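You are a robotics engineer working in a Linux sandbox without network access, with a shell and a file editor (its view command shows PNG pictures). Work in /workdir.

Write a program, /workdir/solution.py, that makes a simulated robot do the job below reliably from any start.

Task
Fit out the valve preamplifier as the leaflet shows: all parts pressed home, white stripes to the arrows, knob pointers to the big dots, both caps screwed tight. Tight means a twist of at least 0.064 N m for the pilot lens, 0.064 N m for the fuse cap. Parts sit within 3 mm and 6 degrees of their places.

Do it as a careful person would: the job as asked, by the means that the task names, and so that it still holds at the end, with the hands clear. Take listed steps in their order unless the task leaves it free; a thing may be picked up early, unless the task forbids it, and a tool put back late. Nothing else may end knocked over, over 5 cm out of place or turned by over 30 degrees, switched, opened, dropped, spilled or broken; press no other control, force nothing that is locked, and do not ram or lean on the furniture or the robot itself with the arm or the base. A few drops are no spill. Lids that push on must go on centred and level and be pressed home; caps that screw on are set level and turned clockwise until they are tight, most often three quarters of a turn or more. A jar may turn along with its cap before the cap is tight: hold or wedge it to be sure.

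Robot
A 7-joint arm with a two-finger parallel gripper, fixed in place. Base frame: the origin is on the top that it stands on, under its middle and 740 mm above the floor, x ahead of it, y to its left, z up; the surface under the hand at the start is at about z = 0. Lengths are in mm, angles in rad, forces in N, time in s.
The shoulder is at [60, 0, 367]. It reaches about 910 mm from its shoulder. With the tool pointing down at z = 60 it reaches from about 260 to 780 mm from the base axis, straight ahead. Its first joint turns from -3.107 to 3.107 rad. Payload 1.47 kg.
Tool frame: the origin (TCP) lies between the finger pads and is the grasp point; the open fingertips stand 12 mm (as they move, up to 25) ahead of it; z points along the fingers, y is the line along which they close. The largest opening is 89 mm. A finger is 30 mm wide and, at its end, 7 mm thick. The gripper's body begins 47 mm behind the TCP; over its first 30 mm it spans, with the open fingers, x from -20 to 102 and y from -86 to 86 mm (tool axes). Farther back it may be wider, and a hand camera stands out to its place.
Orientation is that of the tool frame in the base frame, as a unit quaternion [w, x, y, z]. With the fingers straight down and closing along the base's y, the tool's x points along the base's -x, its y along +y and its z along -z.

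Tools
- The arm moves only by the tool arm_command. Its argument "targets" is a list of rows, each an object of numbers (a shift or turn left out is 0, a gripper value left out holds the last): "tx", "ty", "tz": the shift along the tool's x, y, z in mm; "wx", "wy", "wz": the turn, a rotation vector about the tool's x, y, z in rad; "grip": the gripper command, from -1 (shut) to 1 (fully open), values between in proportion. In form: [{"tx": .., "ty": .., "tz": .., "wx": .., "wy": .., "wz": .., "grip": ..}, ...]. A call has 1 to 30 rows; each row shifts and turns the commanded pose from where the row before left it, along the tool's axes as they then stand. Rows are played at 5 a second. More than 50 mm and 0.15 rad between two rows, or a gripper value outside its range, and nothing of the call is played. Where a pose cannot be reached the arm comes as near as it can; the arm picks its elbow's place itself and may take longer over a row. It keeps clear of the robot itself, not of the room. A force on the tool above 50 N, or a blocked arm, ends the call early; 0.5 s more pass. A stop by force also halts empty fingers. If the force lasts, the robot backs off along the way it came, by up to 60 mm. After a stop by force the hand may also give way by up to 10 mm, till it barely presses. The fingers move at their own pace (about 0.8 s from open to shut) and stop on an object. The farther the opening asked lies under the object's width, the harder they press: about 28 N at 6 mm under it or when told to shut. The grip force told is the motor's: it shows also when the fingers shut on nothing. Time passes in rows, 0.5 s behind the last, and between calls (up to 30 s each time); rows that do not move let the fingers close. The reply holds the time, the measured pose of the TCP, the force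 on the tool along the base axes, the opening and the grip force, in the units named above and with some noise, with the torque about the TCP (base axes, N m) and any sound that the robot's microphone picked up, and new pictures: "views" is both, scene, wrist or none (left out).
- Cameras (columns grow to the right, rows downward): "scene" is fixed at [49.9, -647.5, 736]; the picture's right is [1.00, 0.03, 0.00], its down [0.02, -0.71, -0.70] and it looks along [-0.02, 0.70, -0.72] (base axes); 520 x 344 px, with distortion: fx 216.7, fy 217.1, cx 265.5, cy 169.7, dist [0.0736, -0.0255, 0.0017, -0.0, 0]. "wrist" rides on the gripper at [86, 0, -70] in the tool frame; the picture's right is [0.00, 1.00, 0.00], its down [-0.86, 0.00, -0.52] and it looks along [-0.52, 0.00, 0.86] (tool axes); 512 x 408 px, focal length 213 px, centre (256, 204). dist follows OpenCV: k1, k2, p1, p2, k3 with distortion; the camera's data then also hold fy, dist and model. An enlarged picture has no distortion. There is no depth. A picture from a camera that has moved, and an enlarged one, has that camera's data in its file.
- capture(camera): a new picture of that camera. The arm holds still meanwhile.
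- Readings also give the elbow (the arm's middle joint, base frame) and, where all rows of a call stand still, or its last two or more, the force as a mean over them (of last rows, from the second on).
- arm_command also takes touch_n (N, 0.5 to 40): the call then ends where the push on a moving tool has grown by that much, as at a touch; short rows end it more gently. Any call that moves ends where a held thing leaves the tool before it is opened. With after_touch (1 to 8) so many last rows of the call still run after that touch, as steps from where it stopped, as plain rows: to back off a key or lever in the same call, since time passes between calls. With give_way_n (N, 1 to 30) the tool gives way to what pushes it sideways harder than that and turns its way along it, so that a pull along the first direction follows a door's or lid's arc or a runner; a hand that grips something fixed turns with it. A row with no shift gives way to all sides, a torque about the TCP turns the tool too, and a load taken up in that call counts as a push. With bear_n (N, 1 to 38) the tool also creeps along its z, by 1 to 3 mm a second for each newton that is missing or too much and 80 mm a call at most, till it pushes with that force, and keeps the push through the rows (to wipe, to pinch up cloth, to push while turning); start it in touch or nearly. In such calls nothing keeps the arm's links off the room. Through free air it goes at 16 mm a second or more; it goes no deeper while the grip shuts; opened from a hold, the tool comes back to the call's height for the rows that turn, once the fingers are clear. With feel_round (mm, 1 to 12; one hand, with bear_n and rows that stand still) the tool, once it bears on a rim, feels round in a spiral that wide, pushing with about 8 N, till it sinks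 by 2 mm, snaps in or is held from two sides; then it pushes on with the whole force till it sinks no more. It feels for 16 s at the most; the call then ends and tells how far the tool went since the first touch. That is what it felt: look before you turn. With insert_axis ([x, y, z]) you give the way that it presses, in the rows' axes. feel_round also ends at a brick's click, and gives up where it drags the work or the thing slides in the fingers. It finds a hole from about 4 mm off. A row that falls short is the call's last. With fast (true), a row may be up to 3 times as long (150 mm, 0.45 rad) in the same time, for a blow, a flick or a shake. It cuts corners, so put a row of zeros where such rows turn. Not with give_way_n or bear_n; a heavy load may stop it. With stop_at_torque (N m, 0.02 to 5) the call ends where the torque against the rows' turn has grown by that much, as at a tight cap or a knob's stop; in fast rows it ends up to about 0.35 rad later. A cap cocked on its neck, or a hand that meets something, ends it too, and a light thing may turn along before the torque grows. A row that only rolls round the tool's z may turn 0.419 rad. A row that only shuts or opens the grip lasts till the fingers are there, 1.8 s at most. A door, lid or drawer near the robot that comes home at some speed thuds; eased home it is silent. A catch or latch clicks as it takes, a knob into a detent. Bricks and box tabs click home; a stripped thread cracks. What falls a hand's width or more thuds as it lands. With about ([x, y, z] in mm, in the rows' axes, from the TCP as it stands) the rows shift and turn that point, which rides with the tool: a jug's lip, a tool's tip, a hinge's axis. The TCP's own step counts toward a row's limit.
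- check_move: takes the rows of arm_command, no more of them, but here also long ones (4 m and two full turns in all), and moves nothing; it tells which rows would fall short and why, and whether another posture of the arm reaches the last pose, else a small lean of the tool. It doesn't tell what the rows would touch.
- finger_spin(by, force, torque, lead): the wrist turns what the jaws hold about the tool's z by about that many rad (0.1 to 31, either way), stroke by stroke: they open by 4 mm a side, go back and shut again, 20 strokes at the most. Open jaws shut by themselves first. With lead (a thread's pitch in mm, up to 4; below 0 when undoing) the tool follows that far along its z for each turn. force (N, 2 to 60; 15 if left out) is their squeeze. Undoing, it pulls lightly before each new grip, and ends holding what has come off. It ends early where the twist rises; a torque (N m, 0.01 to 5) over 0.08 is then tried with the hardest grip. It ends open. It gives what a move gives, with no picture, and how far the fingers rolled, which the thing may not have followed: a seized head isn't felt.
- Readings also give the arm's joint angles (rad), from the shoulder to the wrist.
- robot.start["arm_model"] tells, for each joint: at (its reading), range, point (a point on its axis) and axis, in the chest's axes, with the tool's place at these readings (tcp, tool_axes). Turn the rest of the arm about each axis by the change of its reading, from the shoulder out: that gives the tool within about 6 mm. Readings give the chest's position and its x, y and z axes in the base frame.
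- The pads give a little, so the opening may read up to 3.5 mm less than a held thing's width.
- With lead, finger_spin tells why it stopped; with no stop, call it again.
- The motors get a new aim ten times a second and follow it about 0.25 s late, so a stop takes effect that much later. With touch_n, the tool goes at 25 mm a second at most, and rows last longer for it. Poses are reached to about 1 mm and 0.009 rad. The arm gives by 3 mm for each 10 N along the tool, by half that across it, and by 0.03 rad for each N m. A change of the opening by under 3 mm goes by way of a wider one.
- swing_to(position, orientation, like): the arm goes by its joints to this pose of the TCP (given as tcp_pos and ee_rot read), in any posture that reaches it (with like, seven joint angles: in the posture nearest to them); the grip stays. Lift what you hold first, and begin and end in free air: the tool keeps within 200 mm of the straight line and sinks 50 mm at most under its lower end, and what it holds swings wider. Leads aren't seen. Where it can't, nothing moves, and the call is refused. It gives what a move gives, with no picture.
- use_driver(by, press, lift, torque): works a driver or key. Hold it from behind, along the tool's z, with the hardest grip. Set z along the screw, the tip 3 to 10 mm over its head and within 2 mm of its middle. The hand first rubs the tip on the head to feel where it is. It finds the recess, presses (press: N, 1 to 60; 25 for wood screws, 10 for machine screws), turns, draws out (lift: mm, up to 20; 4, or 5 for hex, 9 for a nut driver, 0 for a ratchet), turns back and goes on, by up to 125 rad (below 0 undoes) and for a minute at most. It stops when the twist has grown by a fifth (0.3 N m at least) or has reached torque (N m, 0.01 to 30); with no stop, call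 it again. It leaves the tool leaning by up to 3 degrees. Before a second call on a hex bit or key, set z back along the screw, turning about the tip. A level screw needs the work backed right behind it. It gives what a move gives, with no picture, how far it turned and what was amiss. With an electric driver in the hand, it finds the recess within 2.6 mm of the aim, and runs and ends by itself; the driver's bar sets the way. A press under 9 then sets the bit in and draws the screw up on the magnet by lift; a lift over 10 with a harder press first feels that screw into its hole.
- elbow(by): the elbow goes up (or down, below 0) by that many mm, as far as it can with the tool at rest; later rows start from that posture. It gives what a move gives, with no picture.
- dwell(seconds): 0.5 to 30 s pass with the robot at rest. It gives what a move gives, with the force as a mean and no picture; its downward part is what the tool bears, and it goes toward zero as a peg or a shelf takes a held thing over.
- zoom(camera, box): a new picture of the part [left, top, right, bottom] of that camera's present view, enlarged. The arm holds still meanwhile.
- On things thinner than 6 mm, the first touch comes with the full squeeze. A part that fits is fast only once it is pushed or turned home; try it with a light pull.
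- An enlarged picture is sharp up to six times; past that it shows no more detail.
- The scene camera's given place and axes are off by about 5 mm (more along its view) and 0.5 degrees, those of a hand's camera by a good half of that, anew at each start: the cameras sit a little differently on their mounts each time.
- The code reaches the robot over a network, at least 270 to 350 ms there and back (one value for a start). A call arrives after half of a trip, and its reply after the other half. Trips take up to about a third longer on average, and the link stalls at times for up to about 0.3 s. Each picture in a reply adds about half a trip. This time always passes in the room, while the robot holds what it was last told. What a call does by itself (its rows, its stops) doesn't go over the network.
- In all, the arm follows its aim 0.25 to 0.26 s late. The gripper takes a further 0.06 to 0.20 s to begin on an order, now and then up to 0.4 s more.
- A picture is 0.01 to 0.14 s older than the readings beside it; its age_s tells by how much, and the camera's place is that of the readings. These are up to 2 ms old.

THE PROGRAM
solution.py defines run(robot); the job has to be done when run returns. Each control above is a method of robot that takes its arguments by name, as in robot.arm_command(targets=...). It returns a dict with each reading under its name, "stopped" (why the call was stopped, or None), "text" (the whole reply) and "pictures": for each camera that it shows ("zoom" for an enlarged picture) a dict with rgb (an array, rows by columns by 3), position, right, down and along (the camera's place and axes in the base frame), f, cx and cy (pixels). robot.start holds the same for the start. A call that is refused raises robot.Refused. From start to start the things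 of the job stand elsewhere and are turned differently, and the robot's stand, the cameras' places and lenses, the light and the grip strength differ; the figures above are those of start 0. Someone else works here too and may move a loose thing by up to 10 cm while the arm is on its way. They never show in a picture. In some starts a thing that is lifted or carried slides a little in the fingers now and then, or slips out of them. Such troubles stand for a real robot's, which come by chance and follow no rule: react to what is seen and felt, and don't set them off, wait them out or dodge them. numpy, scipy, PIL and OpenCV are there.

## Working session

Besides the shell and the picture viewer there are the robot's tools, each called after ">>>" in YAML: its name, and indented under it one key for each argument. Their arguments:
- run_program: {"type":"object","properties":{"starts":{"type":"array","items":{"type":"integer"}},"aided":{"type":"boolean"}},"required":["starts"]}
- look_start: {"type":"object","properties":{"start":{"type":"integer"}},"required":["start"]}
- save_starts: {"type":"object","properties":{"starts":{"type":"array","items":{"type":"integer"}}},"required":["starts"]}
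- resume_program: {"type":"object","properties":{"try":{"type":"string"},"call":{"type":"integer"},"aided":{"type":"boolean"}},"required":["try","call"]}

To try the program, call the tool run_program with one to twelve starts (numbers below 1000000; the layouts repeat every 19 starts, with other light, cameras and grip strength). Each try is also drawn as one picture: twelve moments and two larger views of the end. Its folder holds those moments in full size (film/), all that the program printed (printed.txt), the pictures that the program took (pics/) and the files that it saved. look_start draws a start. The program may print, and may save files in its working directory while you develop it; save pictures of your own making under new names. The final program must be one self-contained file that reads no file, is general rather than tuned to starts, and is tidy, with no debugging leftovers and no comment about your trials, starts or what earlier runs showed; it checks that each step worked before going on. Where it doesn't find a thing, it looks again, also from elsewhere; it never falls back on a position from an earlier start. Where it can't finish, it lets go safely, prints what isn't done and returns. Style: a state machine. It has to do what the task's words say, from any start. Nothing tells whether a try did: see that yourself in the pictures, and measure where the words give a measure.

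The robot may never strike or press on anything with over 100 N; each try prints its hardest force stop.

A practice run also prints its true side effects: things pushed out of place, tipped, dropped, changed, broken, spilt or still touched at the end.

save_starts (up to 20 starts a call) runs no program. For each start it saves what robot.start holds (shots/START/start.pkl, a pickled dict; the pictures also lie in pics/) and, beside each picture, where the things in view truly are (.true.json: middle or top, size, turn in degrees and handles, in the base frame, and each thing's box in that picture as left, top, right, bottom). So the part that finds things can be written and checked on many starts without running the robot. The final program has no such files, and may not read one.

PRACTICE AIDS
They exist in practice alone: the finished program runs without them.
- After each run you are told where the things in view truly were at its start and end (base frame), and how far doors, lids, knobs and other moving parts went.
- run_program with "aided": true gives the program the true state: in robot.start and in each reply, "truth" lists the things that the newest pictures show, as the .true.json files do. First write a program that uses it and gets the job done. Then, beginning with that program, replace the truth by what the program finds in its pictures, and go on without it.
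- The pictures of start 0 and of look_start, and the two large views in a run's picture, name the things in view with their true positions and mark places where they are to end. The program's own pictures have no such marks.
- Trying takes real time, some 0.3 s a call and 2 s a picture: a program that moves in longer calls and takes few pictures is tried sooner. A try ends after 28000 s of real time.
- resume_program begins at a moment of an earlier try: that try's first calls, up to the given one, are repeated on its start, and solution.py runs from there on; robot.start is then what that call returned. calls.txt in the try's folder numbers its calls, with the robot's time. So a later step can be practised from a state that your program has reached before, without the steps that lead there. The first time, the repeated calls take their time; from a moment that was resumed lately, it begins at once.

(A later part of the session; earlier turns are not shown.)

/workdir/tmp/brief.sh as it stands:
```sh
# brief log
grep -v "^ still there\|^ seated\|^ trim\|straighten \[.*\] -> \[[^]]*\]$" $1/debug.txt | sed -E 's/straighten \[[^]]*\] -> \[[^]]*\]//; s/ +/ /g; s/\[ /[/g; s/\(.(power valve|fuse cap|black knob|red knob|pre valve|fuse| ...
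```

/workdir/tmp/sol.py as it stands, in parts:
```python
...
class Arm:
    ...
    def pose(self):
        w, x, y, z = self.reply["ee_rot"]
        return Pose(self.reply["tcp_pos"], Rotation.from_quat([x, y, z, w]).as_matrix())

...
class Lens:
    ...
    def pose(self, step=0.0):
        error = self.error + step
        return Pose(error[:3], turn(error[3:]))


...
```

```bash
cd /workdir; head -c 1500 runs/031_start264/texts.txt; echo; for s in 249 253 264; do echo == $s; grep -n -i -o ".\{0,160\}50 N.\{0,200\}" runs/031_start$s/texts.txt | cut -c1-420; done; echo; for s in 247 249 253 254 256 258 259 262 263 264; do echo == $s; grep -E "^(pick|put|carry|tighten|look|plan|survey|check|press|recover|replan|make_room|shift_chassis|search|choose|finish):|does not sit|no plan|no push" runs/031_start$s/debug.txt | cut -c1-200; done
```

```text
1 arm_command 6.7 [260.0, -335.1, 356.0] [-0.2, 0.5, 0.0] 88.7 [-0.208, -0.499, -0.71, 2.334, -0.374, 1.119, 0.171] | joints allow a turn about the tool's z of: [3.142, -3.84]
2 arm_command 11.6 [-116.7, -379.6, 338.4] [0.0, 0.6, 0.0] 88.7 [-1.131, -0.443, -0.791, 2.354, -0.407, 0.963, 1.89] | joints allow a turn about the tool's z of: [1.396, -0.175]
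3 zoom None None None None None | 1.77 times; it has an f, cx and cy of its own
4 zoom None None None None None | 1.77 times; it has an f, cx and cy of its own
5 arm_command 14.2 [33.0, -420.3, 341.3] [-0.1, 0.0, -1.1] 88.7 [-0.894, -0.384, -0.675, 2.342, -0.312, 0.951, 1.817] | joints allow a turn about the tool's z of: [1.396, -5.411]
6 zoom None None None None None | 1.77 times; it has an f, cx and cy of its own
7 zoom None None None None None | 1.77 times; it has an f, cx and cy of its own
8 arm_command 16.8 [179.8, -401.3, 344.3] [0.7, 1.1, 0.7] 88.7 [-0.71, -0.36, -0.524, 2.351, -0.225, 0.939, 1.744] | joints allow a turn about the tool's z of: [1.396, -5.411]
9 zoom None None None None None | 1.77 times; it has an f, cx and cy of its own
10 zoom None None None None None | 1.77 times; it has an f, cx and cy of its own
11 arm_command 20.1 [320.5, -332.5, 337.6] [0.5, 0.0, 0.4] 88.7 [-0.52, -0.307, -0.36, 2.353, -0.143, 0.911, 1.688] | joints allow a turn about the tool's z of: [1.396, -5.411]
12 zoom None None None None None | 1.77 times; it has an f, cx and cy of its own
13 zoom None None None None None | 1.77 times; it ha
== 249
834:-1.6, -1.0] 6.0 [0.792, -0.014, 0.108, 2.869, 0.607, 0.447, 0.644] | joints allow a turn about the tool's z of: [2.269, -3.665] stops so far: 1, the hardest at 50 N stopped in row 3: the force on the tool passed its limit at 50 N (the readings are from after the stop); the commanded pose is now the measured one
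835:0.1, -0.3] 12.9 [0.792, -0.014, 0.108, 2.869, 0.607, 0.447, 0.644] | joints allow a turn about the tool's z of: [2.269, -3.665] stops so far: 1, the hardest at 50 N
836:, 0.2, 0.3] 12.9 [0.766, -0.161, 0.108, 2.885, 0.501, 0.569, 0.744] | joints allow a turn about the tool's z of: [2.269, -3.84] stops so far: 1, the hardest at 50 N
837: -0.5, 0.1] 12.9 [0.766, -0.159, 0.108, 2.883, 0.501, 0.571, 0.744] | joints allow a turn about the tool's z of: [2.269, -3.84] stops so far: 1, the hardest at 50 N
838:0.9, -0.5, 0.0] 0.0 [0.606, -0.311, 0.485, 2.974, 0.33, 0.471, 1.7] | joints allow a turn about the tool's z of: [1.571, -5.76] stops so far: 1, the hardest at 50 N
839:8, 0.1, 0.0] 0.0 [0.583, -0.262, 0.503, 2.978, 0.305, 0.412, 1.712] | joints allow a turn about the tool's z of: [1.571, -5.76] stops so far: 1, the hardest at 50 N
840:, -0.3, 0.2] 0.0 [0.588, -0.227, 0.496, 2.983, 0.321, 0.374, 1.696] | joints allow a turn about the tool's z of: [1.571, -5.76] stops so far: 1, the hardest at 50 N
841:, -0.1, 0.9] 0.0 [0.541, -0.143, 0.534, 2.983, 0.25, 0.286, 1.754] | joints allow a turn about the tool's z of: [1.396, -5.061] stops so far: 1, the hardest at 50 N stopped in row 13: the force on the tool changed by as much as was asked; the commanded pose now lies on the row's line, as far along as the tool got
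842:3, 0.2, 0.1] 0.0 [0.618, -0.422, 0.469, 2.972, 0.344, 0.581, 1.682] | joints allow a turn about the tool's z of: [1.571, -5.76] stops so far: 1, the hardest at 50 N
843: -0.3, 0.2] 50.0 [0.616, -0.424, 0.468, 2.969, 0.342, 0.588, 1.682] | joints allow a turn about the tool's z of: [1.571, -5.76] stops so far: 1, the hardest at 50 N
846:4, 0.5, 0.6] 88.6 [0.087, -0.23, 0.248, 2.859, 0.047, 0.86, 1.838] | joints allow a turn about the tool's z of: [1.222, -5.061] stops so far: 1, the hardest at 50 N
849:0.3, 1.0] 88.6 [-0.38, -0.358, -0.337, 2.979, 0.293, 0.709, 1.567] | joints allow a turn about the tool's z of: [1.571, -5.585] stops so far: 1, the hardest at 50 N
852:0.8, -0.2] 38.9 [0.243, 0.0, -0.243, 2.983, -0.192, 0.681, -0.058] | joints allow a turn about the tool's z of: [2.967, -2.967] stops so far: 1, the hardest at 50 N
854:.1, 0.5] 38.9 [0.248, 0.059, -0.234, 2.976, -0.173, 0.627, -0.061] | joints allow a turn about the tool's z of: [3.142, -2.967] stops so far: 1, the hardest at 50 N
855:0.3, 1.0] 38.9 [0.244, 0.183, -0.213, 2.958, -0.131, 0.52, -0.073] | joints allow a turn about the tool's z of: [2.967, -2.443] stops so far: 1, the hardest at 50 N
856:.3, 0.1] 38.9 [0.237, 0.278, -0.192, 2.936, -0.112, 0.449, -0.086] | joints allow a turn about the tool's z of: [2.967, -2.443] stops so far: 1, the hardest at 50 N
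857:8, -0.5] 38.9 [0.234, 0.295, -0.192, 2.932, -0.112, 0.435, -0.089] | joints allow a turn about the tool's z of: [2.967, -2.443] stops so far: 1, the hardest at 50 N
858:0.6, -0.3] 38.9 [0.234, 0.302, -0.19, 2.932, -0.11, 0.429, -0.089] | joints allow a turn about the tool's z of: [2.967, -2.443] stops so far: 1, the hardest at 50 N
859:.0, 0.0] 24.0 [0.262, 0.304, -0.211, 2.932, -0.086, 0.428, -0.106] | joints allow a turn about the tool's z of: [2.967, -2.443] stops so far: 1, the hardest at 50 N
861:.3, -0.2] 24.0 [0.281, 0.11, -0.264, 2.967, -0.155, 0.583, -0.073] | joints allow a turn about the tool's z of: [4.014, -2.967] stops so far: 1, the hardest at 50 N
862:0, -0.9] 24.0 [0.182, 0.716, -0.255, 1.955, -0.499, 0.733, -0.831] | joints allow a turn about the tool's z of: [4.887, -2.443] stops so far: 1, the hardest at 50 N
863:.0, 0.8] 24.0 [0.187, 0.719, -0.251, 1.943, -0.499, 0.738, -0.833] | joints allow a turn about the tool's z of: [4.887, -2.443] stops so far: 1, the hardest at 50 N
865:.5, 1.0] 24.0 [0.183, 0.754, -0.248, 1.922, -0.497, 0.726, -0.824] | joints allow a turn about the tool's z of: [4.887, -2.443] stops so far: 1, the hardest at 50 N
866:5, -0.5] 24.0 [0.183, 0.763, -0.251, 1.932, -0.503, 0.707, -0.815] | joints allow a turn about the tool's z of: [4.887, -2.443] stops so far: 1, the hardest at 50 N
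867:.3, 0.2] 24.0 [0.192, 0.764, -0.258, 1.934, -0.511, 0.702, -0.801] | joints allow a turn about the tool's z of: [4.887, -2.443] stops so far: 1, the hardest at 50 N
868:.5, 0.1] 24.0 [0.188, 0.775, -0.255, 1.925, -0.508, 0.705, -0.805] | joints allow a turn about the tool's z of: [4.887, -2.443] stops so far: 1, the hardest at 50 N stopped in row 4: the force on the tool changed by as much as was asked; the commanded pose now lies on the row's line, as far along as the tool got
869:.9, -0.1] 31.9 [0.187, 0.775, -0.255, 1.925, -0.51, 0.703, -0.806] | joints allow a turn about the tool's z of: [4.887, -2.443] stops so far: 1, the hardest at 50 N
870:.1, -1.5] 31.9 [0.19, 0.698, -0.251, 1.948, -0.504, 0.754, -0.831] | joints allow a turn about the tool's z of: [4.887, -2.443] stops so far: 1, the hardest at 50 N
871:.4, 0.2] 31.9 [0.194, 0.644, -0.251, 1.965, -0.504, 0.789, -0.845] | joints allow a turn about the tool's z of: [4.887, -2.443] stops so far: 1, the hardest at 50 N
873:.4, 0.3] 89.2 [0.152, 0.386, -0.183, 2.087, -0.386, 0.787, -0.916] | joints allow a turn about the tool's z of: [4.887, -2.269] stops so far: 1, the hardest at 50 N
876:.3, 0.4] 89.2 [-0.545, 0.578, -0.093, 1.908, 0.494, 0.866, -1.229] | joints allow a turn about the tool's z of: [4.538, -2.793] stops so far: 1, the hardest at 50 N
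879:.7, -0.2] 39.2 [0.023, 0.567, -0.236, 2.114, 0.269, 0.485, -0.459] | joints allow a turn about the tool's z of: [4.014, -3.491] stops so far: 1, the hardest at 50 N
881:0.6, 0.5] 39.2 [0.017, 0.555, -0.234, 2.126, 0.267, 0.485, -0.469] | joints allow a turn about the tool's z of: [4.014, -3.491] stops so far: 1, the hardest at 50 N
882:, 0.1, 0.2] 39.2 [0.0, 0.611, -0.216, 2.105, 0.279, 0.457, -0.483] | joints allow a turn about the tool's z of: [4.014, -3.491] stops so far: 1, the hardest at 50 N
883:0.1, -0.2] 39.2 [0.005, 0.661, -0.215, 2.086, 0.33, 0.421, -0.518] | joints allow a turn about the tool's z of: [4.014, -3.491] stops so far: 1, the hardest at 50 N
884:0.3, -0.3] 39.2 [0.01, 0.663, -0.216, 2.091, 0.326, 0.424, -0.513] | joints allow a turn about the tool's z of: [4.014, -3.491] stops so far: 1, the hardest at 50 N
885:.1, -0.5] 39.2 [0.005, 0.665, -0.209, 2.094, 0.332, 0.408, -0.518] | joints allow a turn about the tool's z of: [4.014, -3.491] stops so far: 1, the hardest at 50 N
886:0.3, 0.7] 24.3 [0.005, 0.665, -0.209, 2.096, 0.332, 0.408, -0.518] | joints allow a turn about the tool's z of: [4.014, -3.491] stops so far: 1, the hardest at 50 N
888:, -0.4, 0.5] 24.3 [0.03, 0.581, -0.243, 2.121, 0.3, 0.468, -0.494] | joints allow a turn about the tool's z of: [4.014, -3.491] stops so far: 1, the hardest at 50 N
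889: -0.6, 0.6] 24.3 [0.925, -0.353, 0.318, 2.175, 0.113, 1.3, -0.379] | joints allow a turn about the tool's z of: [3.665, -2.793] stops so far: 1, the hardest at 50 N
890:890 swing_to 1370.1 [163.8, 366.1, 400.0] [-0.1, 0.3, 0.5] 24.3 [1.26, -0.337, 0.03, 2.171, 0.01, 1.304, -0.288] | stops so far: 1, the hardest at 50 N
891:-0.3, 0.3] 24.3 [1.265, 0.408, 0.031, 2.101, -0.019, 0.63, -0.826] | joints allow a turn about the tool's z of: [4.538, -2.967] stops so far: 1, the hardest at 50 N
893:0.1, 0.1] 24.3 [1.258, 0.415, 0.031, 2.093, -0.019, 0.634, -0.833] | joints allow a turn about the tool's z of: [4.538, -2.967] stops so far: 1, the hardest at 50 N
895:, 0.0, 0.6] 24.3 [1.255, 0.436, 0.035, 2.1, -0.019, 0.597, -0.841] | joints allow a turn about the tool's z of: [4.538, -2.967] stops so far: 1, the hardest at 50 N
896:.1, -0.2] 24.3 [1.258, 0.452, 0.033, 2.093, -0.023, 0.597, -0.831] | joints allow a turn about the tool's z of: [4.538, -2.967] stops so far: 1, the hardest at 50 N
897:-0.8, 0.5] 24.3 [1.26, 0.457, 0.033, 2.091, -0.024, 0.595, -0.827] | joints allow a turn about the tool's z of: [4.538, -2.967] stops so far: 1, the hardest at 50 N
898:.0, -0.7] 24.3 [1.258, 0.456, 0.033, 2.091, -0.023, 0.595, -0.827] | joints allow a turn about the tool's z of: [4.538, -2.967] stops so far: 1, the hardest at 50 N
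899:.5, -0.1] 24.3 [1.257, 0.454, 0.033, 2.094, -0.023, 0.593, -0.831] | joints allow a turn about the tool's z of: [4.538, -2.967] stops so far: 1, the hardest at 50 N
900: -0.5, 0.3] 24.3 [1.257, 0.452, 0.035, 2.1, -0.021, 0.581, -0.831] | joints allow a turn about the tool's z of: [4.538, -2.967] stops so far: 1, the hardest at 50 N
901:.4, -0.2] 24.3 [1.258, 0.457, 0.033, 2.091, -0.024, 0.593, -0.827] | joints allow a turn about the tool's z of: [4.538, -2.967] stops so far: 1, the hardest at 50 N
902:0.6, 0.0] 24.3 [1.253, 0.511, 0.038, 2.093, -0.031, 0.536, -0.831] | joints allow a turn about the tool's z of: [4.538, -2.967] stops so far: 1, the hardest at 50 N stopped in row 17: the force on the tool changed by as much as was asked; the commanded pose now lies on the row's line, as far along as the tool got
903:903 finger_spin 1394.1 [198.4, 488.2, 95.4] [0.1, -0.1, 0.3] 37.1 [1.435, 0.517, -0.138, 2.091, 0.145, 0.538, 1.045] | stops so far: 1, the hardest at 50 N fingers rolled: 2.007 strokes: 2
904:-0.2, -0.4] 37.1 [1.004, 0.536, 0.284, 2.086, -0.264, 0.55, -0.67] | joints allow a turn about the tool's z of: [4.538, -2.967] stops so far: 1, the hardest at 50 N
905:905 finger_spin 1404.1 [199.5, 488.9, 94.8] [0.9, -0.2, 0.6] 37.9 [1.292, 0.515, 0.002, 2.091, 0.005, 0.531, 1.148] | stops so far: 1, the hardest at 50 N fingers rolled: 2.007 strokes: 2
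906:-0.4, -0.4] 37.9 [0.88, 0.562, 0.41, 2.079, -0.396, 0.576, -0.576] | joints allow a turn about the tool's z of: [4.538, -2.967] stops so far: 1, the hardest at 50 N
907:-0.1, -0.1] 37.9 [0.88, 0.565, 0.41, 2.073, -0.394, 0.578, -0.578] | joints allow a turn about the tool's z of: [4.538, -2.967] stops so far: 1, the hardest at 50 N
908:908 finger_spin 1415.2 [199.2, 488.8, 93.8] [1.0, 0.0, -0.6] 38.1 [1.213, 0.518, 0.079, 2.091, -0.072, 0.531, 1.199] | stops so far: 1, the hardest at 50 N fingers rolled: 2.007 strokes: 2
909:, 0.0, -0.8] 38.1 [0.81, 0.585, 0.48, 2.07, -0.469, 0.588, -0.534] | joints allow a turn about the tool's z of: [4.538, -2.967] stops so far: 1, the hardest at 50 N
910:910 finger_spin 1425.2 [198.6, 488.7, 93.4] [0.6, 0.4, 0.3] 38.1 [1.199, 0.52, 0.093, 2.093, -0.084, 0.529, 1.208] | stops so far: 1, the hardest at 50 N fingers rolled: 2.007 strokes: 2
911:0.3, -0.4] 38.1 [0.801, 0.59, 0.492, 2.066, -0.478, 0.595, -0.522] | joints allow a turn about the tool's z of: [4.538, -2.967] stops so far: 1, the hardest at 50 N
912:0.0, -0.4] 38.1 [0.798, 0.588, 0.49, 2.068, -0.478, 0.593, -0.527] | joints allow a turn about the tool's z of: [4.538, -2.967] stops so far: 1, the hardest at 50 N
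913:913 finger_spin 1436.5 [198.5, 488.8, 93.0] [-0.6, -0.4, -0.1] 37.3 [1.183, 0.522, 0.108, 2.091, -0.091, 0.529, 1.21] | stops so far: 1, the hardest at 50 N fingers rolled: 2.007 strokes: 2
914: -0.1, 0.2] 37.3 [0.791, 0.59, 0.501, 2.072, -0.496, 0.59, -0.515] | joints allow a turn about the tool's z of: [4.538, -2.967] stops so far: 1, the hardest at 50 N
915: 0.0, -0.3] 37.3 [0.782, 0.59, 0.504, 2.073, -0.482, 0.59, -0.513] | joints allow a turn about the tool's z of: [4.538, -2.967] stops so far: 1, the hardest at 50 N
916:916 finger_spin 1447.5 [198.6, 489.0, 93.5] [0.8, 0.5, -0.4] 35.9 [1.176, 0.522, 0.115, 2.089, -0.103, 0.532, 1.225] | stops so far: 1, the hardest at 50 N fingers rolled: 2.007 strokes: 2
917:-0.1, 0.5] 35.9 [0.777, 0.595, 0.51, 2.068, -0.497, 0.593, -0.508] | joints allow a turn about the tool's z of: [4.538, -2.967] stops so far: 1, the hardest at 50 N
918:918 finger_spin 1462.0 [199.2, 488.9, 93.2] [-0.6, 0.6, -0.9] 37.1 [0.871, 0.567, 0.417, 2.077, -0.403, 0.571, -0.075] | stops so far: 1, the hardest at 50 N fingers rolled: 0.367 strokes: 2 stopped: the twist at the wrist rose to the torque asked for
919:0.2, 0.0] 32.3 [0.871, 0.567, 0.415, 2.077, -0.403, 0.571, -0.075] | joints allow a turn about the tool's z of: [4.014, -3.491] stops so far: 1, the hardest at 50 N
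920:0.9, 0.7] 32.3 [0.838, 0.497, 0.457, 2.089, -0.358, 0.627, -0.108] | joints allow a turn about the tool's z of: [4.014, -3.316] stops so far: 1, the hardest at 50 N
921:, 0.0, 0.2] 32.3 [0.827, 0.473, 0.471, 2.087, -0.34, 0.649, -0.12] | joints allow a turn about the tool's z of: [4.014, -3.316] stops so far: 1, the hardest at 50 N
924:-0.9, -0.7] 89.0 [0.672, 0.119, 0.737, 2.527, 0.059, 0.86, -0.681] | joints allow a turn about the tool's z of: [3.665, -3.142] stops so far: 1, the hardest at 50 N
927: -0.3, -0.4] 89.0 [0.49, -0.347, 0.77, 2.889, 0.813, 0.831, 0.862] | joints allow a turn about the tool's z of: [2.269, -4.014] stops so far: 1, the hardest at 50 N
930: 0.7, -0.4] 37.2 [0.754, 0.283, 0.721, 2.723, -0.452, 0.517, 0.309] | joints allow a turn about the tool's z of: [2.967, -3.84] stops so far: 1, the hardest at 50 N
932:, 0.5, 0.1] 37.2 [0.728, 0.239, 0.768, 2.751, -0.398, 0.517, 0.284] | joints allow a turn about the tool's z of: [2.967, -3.84] stops so far: 1, the hardest at 50 N
933:-0.2, 0.3] 36.6 [0.792, 0.326, 0.658, 2.735, -0.525, 0.464, 0.368] | joints allow a turn about the tool's z of: [1.047, -0.873] stops so far: 1, the hardest at 50 N
934:, -0.5, 0.0] 36.6 [0.88, 0.408, 0.55, 2.697, -0.642, 0.435, 0.463] | joints allow a turn about the tool's z of: [0.873, -0.873] stops so far: 1, the hardest at 50 N
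< truncated lines 91-818 >
...anded pose is now the measured one
1048:9, -0.1, 0.5] 0.0 [1.049, 0.311, 0.0, 2.679, 1.005, 0.349, -0.192] | joints allow a turn about the tool's z of: [3.316, -4.538] stops so far: 1, the hardest at 50 N
1049:0.1, -0.7] 0.0 [1.066, 0.145, -0.094, 2.735, 0.771, 0.442, -0.016] | joints allow a turn about the tool's z of: [3.142, -3.142] stops so far: 1, the hardest at 50 N
1050:-0.7, 0.7] 0.0 [1.066, 0.147, -0.094, 2.733, 0.771, 0.442, -0.016] | joints allow a turn about the tool's z of: [3.142, -3.142] stops so far: 1, the hardest at 50 N
1052:0.3, -0.4] 88.2 [1.075, -0.696, -0.012, 2.793, 0.33, 0.833, 0.445] | joints allow a turn about the tool's z of: [2.967, -4.538] stops so far: 1, the hardest at 50 N
1055:, 0.1, -0.4] 88.2 [1.199, -0.396, 0.6, 2.621, -0.101, 0.639, 0.496] | joints allow a turn about the tool's z of: [1.222, -3.84] stops so far: 1, the hardest at 50 N
1058:, 0.3, 0.1] 88.2 [0.946, 0.154, 0.494, 1.88, -0.216, 1.452, 0.613] | joints allow a turn about the tool's z of: [2.443, -3.665] stops so far: 1, the hardest at 50 N
1060:-0.1, 0.5] 88.2 [0.929, -0.365, 0.339, 2.175, 0.122, 1.309, 0.318] | joints allow a turn about the tool's z of: [2.967, -3.491] stops so far: 1, the hardest at 50 N
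1061:1061 swing_to 1770.4 [152.4, 369.3, 399.7] [-0.1, 0.3, 0.1] 88.2 [1.323, -0.335, 0.005, 2.171, -0.002, 1.304, 0.428] | stops so far: 1, the hardest at 50 N
1063:, 0.6, 0.2] 0.1 [1.136, 0.157, -0.216, 2.684, 0.777, 0.485, -0.08] | joints allow a turn about the tool's z of: [3.142, -2.967] stops so far: 1, the hardest at 50 N
1064: 0.4, 0.6] 0.1 [1.133, 0.183, -0.206, 2.676, 0.805, 0.466, -0.105] | joints allow a turn about the tool's z of: [3.316, -2.967] stops so far: 1, the hardest at 50 N
1065:0.1, -1.2] 0.1 [1.166, 0.288, -0.201, 2.644, 0.977, 0.436, -0.241] | joints allow a turn about the tool's z of: [3.491, -4.363] stops so far: 1, the hardest at 50 N
1066:, 0.5, -0.1] 0.1 [1.15, 0.346, -0.154, 2.62, 1.072, 0.405, -0.305] | joints allow a turn about the tool's z of: [3.491, -4.363] stops so far: 1, the hardest at 50 N
1067:-11.4, 1.0] 0.1 [1.169, 0.344, -0.159, 2.615, 1.04, 0.405, -0.255] | joints allow a turn about the tool's z of: [3.491, -4.363] stops so far: 1, the hardest at 50 N
1068:24.6, 4.9] 0.1 [1.168, 0.344, -0.157, 2.615, 1.042, 0.405, -0.257] | joints allow a turn about the tool's z of: [3.491, -4.363] stops so far: 1, the hardest at 50 N
1069:-28.3, 5.4] 0.1 [1.18, 0.349, -0.154, 2.608, 1.031, 0.398, -0.236] | joints allow a turn about the tool's z of: [3.316, -4.363] stops so far: 1, the hardest at 50 N
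1070:2.4, -5.0] 0.1 [1.168, 0.351, -0.141, 2.606, 1.054, 0.396, -0.264] | joints allow a turn about the tool's z of: [3.491, -4.363] stops so far: 1, the hardest at 50 N
1071:-9.5, -5.0] 0.1 [1.162, 0.351, -0.14, 2.606, 1.056, 0.398, -0.274] | joints allow a turn about the tool's z of: [3.491, -4.363] stops so far: 1, the hardest at 50 N
1072:-5.0, 0.9] 0.1 [1.154, 0.353, -0.134, 2.604, 1.066, 0.401, -0.295] | joints allow a turn about the tool's z of: [3.491, -4.363] stops so far: 1, the hardest at 50 N
1073:, -2.6, -0.8] 0.1 [1.152, 0.353, -0.133, 2.604, 1.07, 0.401, -0.3] | joints allow a turn about the tool's z of: [3.491, -4.363] stops so far: 1, the hardest at 50 N
1074:, 0.1, 0.4] 0.1 [1.14, 0.351, -0.133, 2.608, 1.079, 0.401, -0.323] | joints allow a turn about the tool's z of: [3.491, -4.363] stops so far: 1, the hardest at 50 N
1075:0.1, -0.1] 0.1 [1.161, 0.183, -0.227, 2.674, 0.841, 0.471, -0.145] | joints allow a turn about the tool's z of: [3.316, -2.967] stops so far: 1, the hardest at 50 N
1076:-0.6, 0.3] 0.1 [1.168, 0.145, -0.239, 2.684, 0.791, 0.485, -0.096] | joints allow a turn about the tool's z of: [3.142, -2.967] stops so far: 1, the hardest at 50 N
1078:0.3, 0.5] 89.0 [1.155, -0.675, -0.108, 2.789, 0.258, 0.806, 0.476] | joints allow a turn about the tool's z of: [3.142, -4.538] stops so far: 1, the hardest at 50 N
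1081:-0.3, 0.0] 89.0 [1.326, -0.349, 0.475, 2.601, -0.208, 0.653, 0.579] | joints allow a turn about the tool's z of: [1.745, -3.84] stops so far: 1, the hardest at 50 N
1084:-0.7, 0.0] 89.0 [1.105, 0.145, 0.332, 1.874, -0.195, 1.456, 0.597] | joints allow a turn about the tool's z of: [2.443, -3.665] stops so far: 1, the hardest at 50 N
1087: -0.6, -0.4] 89.0 [1.114, -0.152, 0.36, 2.51, 0.173, 1.114, 0.145] | joints allow a turn about the tool's z of: [2.967, -3.142] stops so far: 1, the hardest at 50 N
1090:, -0.6, 0.2] 89.0 [1.522, -0.36, 0.223, 2.744, 0.11, 0.754, -1.92] | joints allow a turn about the tool's z of: [4.014, -1.222] stops so far: 1, the hardest at 50 N
1093: -0.2, 0.1] 38.7 [0.984, -0.253, 0.826, 2.899, 0.421, 0.461, 0.576] | joints allow a turn about the tool's z of: [2.094, -3.84] stops so far: 1, the hardest at 50 N
1095:, 0.2, -0.1] 38.7 [0.988, -0.25, 0.806, 2.904, 0.435, 0.445, 0.545] | joints allow a turn about the tool's z of: [2.094, -3.84] stops so far: 1, the hardest at 50 N
1096:, -0.7, -0.9] 38.7 [0.902, -0.14, 0.873, 2.915, 0.318, 0.332, 0.63] | joints allow a turn about the tool's z of: [2.443, -3.84] stops so far: 1, the hardest at 50 N
1097:, 0.3, 0.2] 38.7 [0.787, -0.028, 0.929, 2.913, 0.072, 0.253, 0.805] | joints allow a turn about the tool's z of: [2.443, -3.84] stops so far: 1, the hardest at 50 N
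1098:5, 0.6, -0.5] 38.7 [0.761, 0.003, 0.922, 2.92, -0.045, 0.216, 0.89] | joints allow a turn about the tool's z of: [2.094, -3.84] stops so far: 1, the hardest at 50 N
1099:, -0.2, 0.1] 38.7 [0.761, 0.007, 0.92, 2.913, -0.047, 0.23, 0.888] | joints allow a turn about the tool's z of: [2.094, -4.712] stops so far: 1, the hardest at 50 N
1100:3, 0.1, 0.8] 24.7 [0.761, 0.007, 0.92, 2.913, -0.047, 0.23, 0.888] | joints allow a turn about the tool's z of: [2.094, -4.712] stops so far: 1, the hardest at 50 N
1102:1102 finger_spin 1837.7 [26.7, 278.5, 95.6] [-0.2, -0.4, 0.0] 37.9 [0.773, 0.01, 0.904, 2.911, -0.066, 0.232, 1.424] | stops so far: 1, the hardest at 50 N fingers rolled: 0.367 strokes: 2 stopped: the twist at the wrist rose to the torque asked for
1103: 0.4, -0.4] 32.0 [0.773, 0.01, 0.904, 2.911, -0.068, 0.232, 1.424] | joints allow a turn about the tool's z of: [1.571, -5.236] stops so far: 1, the hardest at 50 N
1104: 0.3, -0.1] 32.0 [0.93, -0.195, 0.866, 2.902, 0.374, 0.398, 1.121] | joints allow a turn about the tool's z of: [1.745, -4.363] stops so far: 1, the hardest at 50 N
1105:-0.2, 0.4] 32.0 [0.972, -0.257, 0.838, 2.899, 0.424, 0.459, 1.087] | joints allow a turn about the tool's z of: [1.745, -4.538] stops so far: 1, the hardest at 50 N
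1108:, -0.6, 0.0] 88.3 [0.333, 0.34, 0.646, 2.307, -0.714, 0.86, 1.934] | joints allow a turn about the tool's z of: [1.222, -5.236] stops so far: 1, the hardest at 50 N
1111:.8, -0.2] 88.3 [-0.326, -0.014, 0.583, 2.649, 0.567, 0.682, 0.663] | joints allow a turn about the tool's z of: [2.269, -3.665] stops so far: 1, the hardest at 50 N
1114:.3, -0.3] 36.8 [-0.066, 0.386, 0.504, 2.513, -0.578, 0.34, -0.356] | joints allow a turn about the tool's z of: [4.712, -3.142] stops so far: 1, the hardest at 50 N
1116:0.2, -0.4] 36.8 [-0.075, 0.379, 0.508, 2.52, -0.574, 0.34, -0.361] | joints allow a turn about the tool's z of: [4.712, -3.142] stops so far: 1, the hardest at 50 N
1117:0, 0.0, 0.5] 36.8 [-0.01, 0.44, 0.426, 2.501, -0.654, 0.295, -0.3] | joints allow a turn about the tool's z of: [4.712, -3.142] stops so far: 1, the hardest at 50 N
1118:0.2, 0.1] 36.8 [0.058, 0.497, 0.339, 2.482, -0.735, 0.237, -0.243] | joints allow a turn about the tool's z of: [4.712, -3.142] stops so far: 1, the hardest at 50 N
1119: 0.4, -0.6] 36.8 [0.061, 0.51, 0.342, 2.47, -0.728, 0.251, -0.239] | joints allow a turn about the tool's z of: [4.712, -3.142] stops so far: 1, the hardest at 50 N
1120: 0.4, 0.6] 36.8 [0.066, 0.513, 0.337, 2.47, -0.731, 0.246, -0.236] | joints allow a turn about the tool's z of: [4.712, -3.142] stops so far: 1, the hardest at 50 N
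1121:0.1, 0.2] 22.6 [0.065, 0.511, 0.335, 2.471, -0.733, 0.246, -0.237] | joints allow a turn about the tool's z of: [4.712, -3.142] stops so far: 1, the hardest at 50 N
1123:0.0, 0.8] 22.6 [-0.03, 0.417, 0.456, 2.508, -0.623, 0.312, -0.323] | joints allow a turn about the tool's z of: [4.712, -3.142] stops so far: 1, the hardest at 50 N
1124: -0.4, 0.3] 22.6 [0.035, -0.529, 0.775, 2.175, 0.37, 1.37, -1.127] | joints allow a turn about the tool's z of: [0.873, -2.094] stops so far: 1, the hardest at 50 N
1125:1125 swing_to 1872.2 [265.2, 320.5, 399.6] [-0.7, -0.3, -0.5] 22.6 [0.979, -0.333, 0.019, 2.168, 0.007, 1.309, -0.794] | stops so far: 1, the hardest at 50 N
1126:0.2, 0.5] 22.6 [0.944, 0.182, 0.058, 2.424, -0.024, 0.534, -0.759] | joints allow a turn about the tool's z of: [4.538, -2.443] stops so far: 1, the hardest at 50 N
1128:1.0, 0.3] 22.6 [0.944, 0.187, 0.058, 2.442, -0.026, 0.513, -0.757] | joints allow a turn about the tool's z of: [4.538, -2.443] stops so far: 1, the hardest at 50 N
1130:.8, -0.6] 22.6 [0.946, 0.225, 0.054, 2.423, -0.038, 0.503, -0.742] | joints allow a turn about the tool's z of: [4.538, -2.443] stops so far: 1, the hardest at 50 N
1131:.0, -1.0] 22.6 [0.941, 0.241, 0.058, 2.435, -0.035, 0.468, -0.747] | joints allow a turn about the tool's z of: [4.538, -2.967] stops so far: 1, the hardest at 50 N
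1132:.2, -0.3] 22.6 [0.948, 0.246, 0.056, 2.428, -0.042, 0.478, -0.737] | joints allow a turn about the tool's z of: [4.538, -2.967] stops so far: 1, the hardest at 50 N
1133:.7, -0.1] 22.6 [0.941, 0.243, 0.058, 2.435, -0.038, 0.468, -0.749] | joints allow a turn about the tool's z of: [4.538, -2.967] stops so far: 1, the hardest at 50 N
1134: 0.1, 0.4] 22.6 [0.942, 0.244, 0.058, 2.428, -0.04, 0.473, -0.747] | joints allow a turn about the tool's z of: [4.538, -2.967] stops so far: 1, the hardest at 50 N
1135: 0.0, 0.0] 22.6 [0.946, 0.246, 0.058, 2.429, -0.04, 0.469, -0.744] | joints allow a turn about the tool's z of: [4.538, -2.967] stops so far: 1, the hardest at 50 N
1136:.3, -0.2] 22.6 [0.942, 0.239, 0.058, 2.433, -0.038, 0.473, -0.742] | joints allow a turn about the tool's z of: [4.538, -2.967] stops so far: 1, the hardest at 50 N
1137: 0.7, 0.0] 22.6 [0.941, 0.293, 0.058, 2.428, -0.051, 0.426, -0.74] | joints allow a turn about the tool's z of: [4.538, -2.967] stops so far: 1, the hardest at 50 N stopped in row 14: the force on the tool changed by as much as was asked; the commanded pose now lies on the row's line, as far along as the tool got
1138:1138 finger_spin 1895.5 [286.1, 354.5, 104.0] [0.9, 0.7, 0.1] 34.7 [1.112, 0.297, -0.099, 2.424, 0.077, 0.431, 1.168] | stops so far: 1, the hardest at 50 N fingers rolled: 2.007 strokes: 2
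1139:0.2, 0.0] 34.7 [0.714, 0.307, 0.267, 2.419, -0.201, 0.442, -0.634] | joints allow a turn about the tool's z of: [4.538, -2.967] stops so far: 1, the hardest at 50 N
1140:1140 finger_spin 1905.6 [287.0, 354.2, 103.8] [-0.4, 0.1, -0.6] 34.0 [0.976, 0.297, 0.023, 2.426, -0.016, 0.426, 1.225] | stops so far: 1, the hardest at 50 N fingers rolled: 2.007 strokes: 2
1141:.5, -0.2] 34.0 [0.581, 0.316, 0.386, 2.423, -0.288, 0.445, -0.576] | joints allow a turn about the tool's z of: [4.538, -2.967] stops so far: 1, the hardest at 50 N
1142:0.0, -0.1] 34.0 [0.588, 0.321, 0.384, 2.419, -0.29, 0.443, -0.565] | joints allow a turn about the tool's z of: [4.538, -2.967] stops so far: 1, the hardest at 50 N
1143:1143 finger_spin 1916.5 [287.0, 354.1, 103.8] [-0.7, 0.8, -0.1] 34.0 [0.904, 0.297, 0.089, 2.428, -0.063, 0.424, 1.271] | stops so far: 1, the hardest at 50 N fingers rolled: 2.007 strokes: 2
1144:-0.2, -0.8] 34.0 [0.515, 0.33, 0.45, 2.419, -0.344, 0.452, -0.531] | joints allow a turn about the tool's z of: [4.538, -2.967] stops so far: 1, the hardest at 50 N
1145:1145 finger_spin 1926.6 [286.5, 354.3, 103.4] [0.1, -0.5, 0.4] 34.9 [0.89, 0.297, 0.103, 2.428, -0.07, 0.424, 1.272] | stops so far: 1, the hardest at 50 N fingers rolled: 2.007 strokes: 2
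1146: 0.1, 1.2] 34.9 [0.503, 0.335, 0.461, 2.414, -0.353, 0.454, -0.52] | joints allow a turn about the tool's z of: [4.538, -2.967] stops so far: 1, the hardest at 50 N
1147:1147 finger_spin 1936.7 [286.1, 354.3, 103.0] [0.4, -0.4, -0.2] 34.9 [0.881, 0.298, 0.11, 2.428, -0.077, 0.422, 1.279] | stops so far: 1, the hardest at 50 N fingers rolled: 2.007 strokes: 2
1148:0.4, -0.4] 34.9 [0.49, 0.339, 0.473, 2.414, -0.363, 0.457, -0.518] | joints allow a turn about the tool's z of: [4.538, -2.967] stops so far: 1, the hardest at 50 N
1149:1149 finger_spin 1946.9 [286.7, 354.2, 103.0] [1.3, -0.3, 0.8] 34.9 [0.869, 0.3, 0.122, 2.426, -0.084, 0.424, 1.272] | stops so far: 1, the hardest at 50 N fingers rolled: 2.007 strokes: 2
1150: 0.4, -0.1] 34.9 [0.483, 0.34, 0.48, 2.416, -0.368, 0.456, -0.511] | joints allow a turn about the tool's z of: [4.538, -2.967] stops so far: 1, the hardest at 50 N
1151:1151 finger_spin 1956.8 [286.7, 354.0, 102.9] [-0.8, 0.1, -0.4] 34.9 [0.869, 0.3, 0.122, 2.426, -0.094, 0.424, 1.292] | stops so far: 1, the hardest at 50 N fingers rolled: 2.007 strokes: 2
1152:.1, -0.5] 34.9 [0.482, 0.344, 0.482, 2.412, -0.375, 0.457, -0.503] | joints allow a turn about the tool's z of: [4.538, -2.967] stops so far: 1, the hardest at 50 N
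1153:1153 finger_spin 1971.2 [286.6, 354.4, 103.1] [0.3, 0.1, -0.1] 34.6 [0.585, 0.326, 0.386, 2.416, -0.291, 0.447, -0.021] | stops so far: 1, the hardest at 50 N fingers rolled: 0.384 strokes: 2 stopped: the twist at the wrist rose to the torque asked for
1154:.5, -0.4] 30.1 [0.585, 0.326, 0.386, 2.416, -0.291, 0.447, -0.021] | joints allow a turn about the tool's z of: [4.014, -3.665] stops so far: 1, the hardest at 50 N
1155: 0.8, -0.4] 30.1 [0.545, 0.232, 0.44, 2.426, -0.206, 0.52, -0.084] | joints allow a turn about the tool's z of: [3.316, -3.491] stops so far: 1, the hardest at 50 N
1156:0.2, -0.1] 30.1 [0.546, 0.234, 0.44, 2.424, -0.206, 0.522, -0.084] | joints allow a turn about the tool's z of: [3.316, -3.491] stops so far: 1, the hardest at 50 N
1158: 0.4, 0.1] 30.1 [0.499, -0.098, 0.499, 2.33, 0.054, 0.902, -0.278] | joints allow a turn about the tool's z of: [3.316, -2.793] stops so far: 1, the hardest at 50 N

== 247
 no plan; take cost inf
pick: the power valve did not come up: stopped in row 4: the held thing left the tool; the commanded pose is now the measured one
== 249
== 253
 no push among 0
 no push among 0
carry: the shield has shifted in the fingers
== 254
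== 256
 no plan; take cost inf
 no plan; take cost inf
== 258
the bass knob does not sit right
the level knob does not sit right
== 259
== 262
== 263
carry: the output transformer has shifted in the fingers
== 264
 no plan; take cost inf
the pilot lens does not sit right
pick: the lens did not come up: stopped in row 2: the force on the tool changed by as much as was asked; the commanded pose now lies on the row's line, as far along as the tool got
```

```bash
cd /workdir; sh tmp/brief.sh runs/031_start264 150 | grep -v "^ spin" | tail -90
```

```text
 take miss [0.8 -0.5 -0.5] width 34.6 force [0.5 0. 0.7] 28.0
 fixture 0.98 [0.2 -0.2 0. ] in hand: 0.73/0.73 [1. 0. 0.] share 0.44 moved [0.1 -0. 0. ] 0.2 mark 0.0 0.00 
== output transformer t 1138
 identify output transformer [366. 478. 35.] 0.56: [output transformer:0.60/0.67, output transformer:0.60/0.67]
 study output transformer [366.9 479.5 34.8] [-0. -0. 1.] mark 0.53 views 3 
 plan 0.4 seat slant 0 gap 7.0 w 34.8
 take miss [0.7 -0.3 0.2] width 34.6 force [0. -0.4 -0.1] 28.2
 fixture 0.94 [0.2 -0. -0. ] in hand: 0.78/0.78 [0. 1. 0.] share 0.47 moved [-0.1 -0. -0.1] 0.1 mark 0.0 0.00 
== gain knob t 1192
 identify black knob [360. -25. 10.] 0.59: [black knob:0.40/0.67, black knob:0.40/0.63, fuse cap:0.31/0.32, red knob:0.22/0.67, lens:0.17/0.28]
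 study black knob [360.2 -23.6 10.1] [0. 0. 1.] mark 0.87 views 2 
 plan 0.3 seat slant 0 gap 7.0 w 22
 take miss [-0. 0.5 -0.5] width 21.9 force [0.6 -0.6 0.8] 28.0
 fixture 0.95 [0.1 -0.6 -0. ] in hand: 0.46/0.46 [-1. -1. -0.05] share 0.71 moved [0. -0. -0.] 0.0 mark 0.0 0.00 
== bass knob t 1243
 identify red knob [470. 121. 10.] 0.60: [red knob:0.49/0.60, red knob:0.49/0.59, lens:0.25/0.33]
 study red knob [468.8 121.4 10.3] [-0. 0. 1.] mark 0.75 views 2 
 plan 0.2 seat slant 0 gap 7.0 w 22
 take miss [0. -0.3 -0.6] width 21.5 force [-0.5 0.2 0.2] 27.9
 fixture 0.95 [-0. -0.5 0. ] in hand: 0.74/0.74 [0. 0. 0.] share 0.75 moved [0.1 -0. 0.1] 0.0 mark 0.0 0.00 
== treble knob t 1304
 identify red knob [288. -20. 10.] 0.59: [red knob:0.59/0.58, red knob:0.58/0.61, lens:0.25/0.29, black knob:0.15/0.59]
 study red knob [288. -20.1 10.3] [0. 0. 1.] mark 0.81 views 2 
 plan 0.8 seat slant 15 gap 7.0 w 22
 take miss [0.4 -0.4 0.5] width 21.8 force [-0.3 0. -0.4] 27.8
 fixture 0.96 [0.8 -0.4 0. ] in hand: 0.73/0.73 [0. 1. 0.] share 0.75 moved [-0.2 -0. -0.2] 0.1 mark 0.0 0.00 
== level knob t 1356
 identify black knob [533. 91. 10.] 0.54: [black knob:0.56/0.59, black knob:0.56/0.59, fuse cap:0.45/0.19, lens:0.19/0.35]
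 study black knob [532.5 90.4 10.1] [0. -0. 1.] mark 0.73 views 2 
 plan 0.1 seat slant 0 gap 7.0 w 22
 take miss [0.3 0. -0.3] width 21.1 force [0.8 -0.6 0.5] 28.2
 fixture 0.93 [0.2 -0.2 -0. ] in hand: 0.85/0.85 [-1. 0. 0.] share 0.73 moved [-0.1 -0. -0. ] 0.0 mark 0.0 0.00 
== bulb t 1405
 identify bulb [343. 228. 14.] 0.48: [bulb:0.33/0.63, bulb:0.32/0.62]
 study bulb [343.8 228.3 14. ] [-0. -0. 1.] mark 1.00 views 2 
 plan 0.6 seat slant 0 gap 7.0 w 11.0
 take miss [-0.7 0.3 -0.7] width 11.2 force [-0.1 0. 0.4] 27.3
 fixture 0.91 [0.5 -0.5 0. ] in hand: 0.59/0.59 [-1. 1. 0.] share 0.54 moved [-0. -0. -0.] 0.0 mark 0.0 0.00 
== fuse t 1453
 identify fuse [186. 192. 16.] 0.25: [fuse:0.31/0.86, fuse:0.21/0.85]
 study fuse [186.1 191.9 16. ] [0. -0. 1.] mark 1.00 views 2 
 plan 0.5 seat slant 15 gap 7.0 w 6
 take miss [-0.5 0.3 -0.3] width 5.9 force [0.3 -0.5 -0.4] 27.3
 fixture 0.88 [0.2 0. 0. ] in hand: 0.45/0.45 [-1. 0. -0.05] share 0.64 moved [-0.2 0. -0.2] 0.1 mark 0.0 0.00 
 pressed [0.4 0.5 -0.2] [-1.2 -0.2 -0.1]
== pilot lens t 1510
 identify lens [370. -80. 16.] 0.63: [lens:0.44/0.69, lens:0.44/0.71, fuse cap:0.19/0.57]
 study lens [370. -79.3 16. ] [-0. -0. 1.] mark 1.00 views 2 
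 plan 1.4 [545. -114. 0.] slant 0 gap 7.0 w 24.8
 take miss [0.3 -0.6 0.7] width 24.4 force [-0.3 -0.3 0.7] 28.1
 in hand: 0.74/0.71 [-2. 0. 0.] share 0.55 moved [0.1 0. 0.1] 0.0 mark 0.0 0.00 
== pilot lens t 1558
 identify lens [545. -114. 16.] 0.44: [lens:0.51/0.64, lens:0.50/0.63, fuse cap:0.21/0.53]
 study lens [544.5 -113.7 16.1] [-0. 0. 1.] mark 1.00 views 2 
 plan 1.8 seat slant 0 gap 7.0 w 24.8
 take miss [-0.9 1.1 -0.2] width 24.3 force [0.5 -0.6 -0.2] 27.6
 fixture 0.95 [0.3 -0.6 0. ] in hand: 0.73/0.72 [-2. 0. 0.] share 0.65 moved [-0.3 0. -0.2] 0.1 mark 0.0 0.00 
 found again True [3.2 -5.1 0. ] 2.1
the pilot lens does not sit right
 identify lens [28. 273. 78.] 1.00: [lens:0.37/0.53]
 study lens [28. 273.4 78.3] [-0. -0. 1.] mark 1.00 views 2 
 plan 2.0 [-19. 570. 0.] slant 0 gap 7.0 w 24.8
 take miss [-0.5 -0.1 -0.4] width 24.9 force [1. -0.2 1.6] 28.1
pick: the lens did not come up: stopped in row 2: the force on the tool changed by as much as was asked; the commanded pose now lies on the row's line
 recover [29. 272. 88.] [3.9 -1.8 -0.4] 24.5 stopped in row 2: the force on the tool changed by as much as was asked; the commanded pose now lies on t
 push -0.0 [201. 263. 48.] [-3. 13. -0.] [0.27 -0.12 0.96]
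 pushed [-0.5 4.2 -0.1] [5.8 -16.9 2.3] None
 pushed [-0.3 4.4 -0.2] [13.4 -30.7 7. ] None
 pushed [-1.8 7.3 -1.1] [0.4 -2.1 0. ] stopped in row 3: the force on the tool passed its limit at 50 N (the readings are from after the stop); the co
 found again False [1.5 -5.1 -0. ] 0.1
 lack 3.5 (3.804836054545184, 0.045524882638876364)
 push 0.4 [224. 272. 48.] [-4. 13. 0.] [0.26 -0.14 0.96]
 pushed [-1.3 5.3 -0.1] [5.6 -11.4 1. ] None
 pushed [-1.4 5.3 -0.1] [10.9 -24.6 4.9] None
 pushed [-2.6 9.8 -0.7] [11. -28.3 5.4] None
 pushed [-2.6 9.8 -0.7] [11. -28.3 5.4] None
 found again False [-0.2 -1.8 -0. ] 0.6
 lack 0.0 (2.3669944179262044, 0.0551002113623283)
== pilot lens t 1800
 identify lens [29. 271. 78.] 0.37: [lens:0.33/0.65]
 study lens [27. 278.6 77.6] [-0. 0. 1.] mark 1.00 views 2 
 plan 1.5 seat slant 0 gap 7.0 w 24.8
 take miss [0. -0.5 0.1] width 24.7 force [-0.3 0.1 0.8] 27.4
== fuse cap t 1842
 identify fuse cap [392. 193. 12.] 0.58: [fuse cap:0.60/0.76, fuse cap:0.60/0.77]
 study fuse cap [392.3 193.5 12. ] [-0. 0. 1.] mark 1.00 views 2 
 plan 1.0 seat slant 0 gap 7.0 w 23.0
 take miss [-0.3 0.7 -0.5] width 22.6 force [0. 0.1 0.2] 27.8
 fixture 0.95 [0.3 0.1 -0. ] in hand: 0.88/0.88 [0. 0. 0.] share 0.97 moved [-0.4 -0. -0.4] 0.2 mark 0.0 0.00 
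All parts are fitted.
```

```bash
cd /workdir; cat > tmp/tx.sh <<'E'
# compact reply log: tx.sh dir first last
sed -n "$2,$3p" $1/texts.txt | sed -E "s/joints allow a turn about the tool's z of: \[[^]]*\]//; s/stops so far: [0-9]+, the hardest at [0-9]+ N//; s/the commanded pose.*//; s/the force on the tool changed by as much as was asked/TOUCH/; s/ +/ /g" | grep -v " zoom \| capture \| check_move " | cut -c1-${4:-230}
E
for s in 249 253 264; do echo == $s; grep -n "passed its limit" runs/031_start$s/texts.txt | cut -c1-90; done; grep -n "spin\|found again" runs/031_start264/debug.txt | cut -c1-220 | head -14; grep -n finger_spin runs/031_start264/texts.txt | head -1 | cut -c1-30
```

```text
== 249
834:834 arm_command 1286.1 [205.7, 218.4, 100.2] [-0.3, -1.6, -1.0] 6.0 [0.792, -0.014, 0.
== 253
111:111 arm_command 206.0 [179.2, 185.9, 64.2] [1.4, -2.2, 2.5] 0.1 [1.112, 0.136, -0.168,
961:961 arm_command 1533.1 [329.8, 237.2, 100.2] [0.2, 0.0, 0.3] 6.2 [0.819, 0.206, -0.161
== 264
1047:1047 arm_command 1747.7 [198.9, 270.0, 47.2] [0.4, -2.1, 0.0] 0.0 [1.061, 0.314, 0.0,
13: fixture 0.94 [ 1.3 -1.1  0. ] found again False [ 0.1 -0.7  0. ] 0.0
253: spin [ 2.7 -0.4 -1.6] 2.01 None [1.459, 0.024, 0.236, 2.899, -0.01, 0.22, 1.18]
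254: spin [ 2.4 -0.8 -2.5] 4.01 None [1.377, 0.03, 0.312, 2.899, -0.051, 0.216, 1.215]
255: spin [ 1.5 -1.1 -2. ] 6.02 None [1.286, 0.03, 0.407, 2.899, -0.03, 0.22, 1.203]
256: spin [ 2.8  0.1 -1.1] 8.03 None [1.22, 0.028, 0.468, 2.896, -0.037, 0.227, 1.196]
257: spin [ 2.2 -0.8 -1.2] 10.04 None [1.162, 0.026, 0.525, 2.899, -0.04, 0.223, 1.201]
258: spin [ 5.9 -8.9  3.2] 12.04 None [1.101, -0.028, 0.613, 2.93, 0.068, 0.234, 1.124]
259: found again True [ 3.2 -5.1  0. ] 2.1
274: found again False [ 1.5 -5.1 -0. ] 0.1
282: found again False [-0.2 -1.8 -0. ] 0.6
290: spin [-0.6  0.3 -0.9] 12.41 the twist at the wrist rose to the torque asked for [0.773, 0.01, 0.904, 2.911, -0.066, 0.232, 1.424]
301: spin [-0.   0.1  1.9] 2.01 None [1.112, 0.297, -0.099, 2.424, 0.077, 0.431, 1.168]
302: spin [ 0.9 -0.2  1.7] 4.01 None [0.976, 0.297, 0.023, 2.426, -0.016, 0.426, 1.225]
303: spin [ 0.9 -0.3  1.7] 6.02 None [0.904, 0.297, 0.089, 2.428, -0.063, 0.424, 1.271]
986:986 finger_spin 1619.2 [22
```

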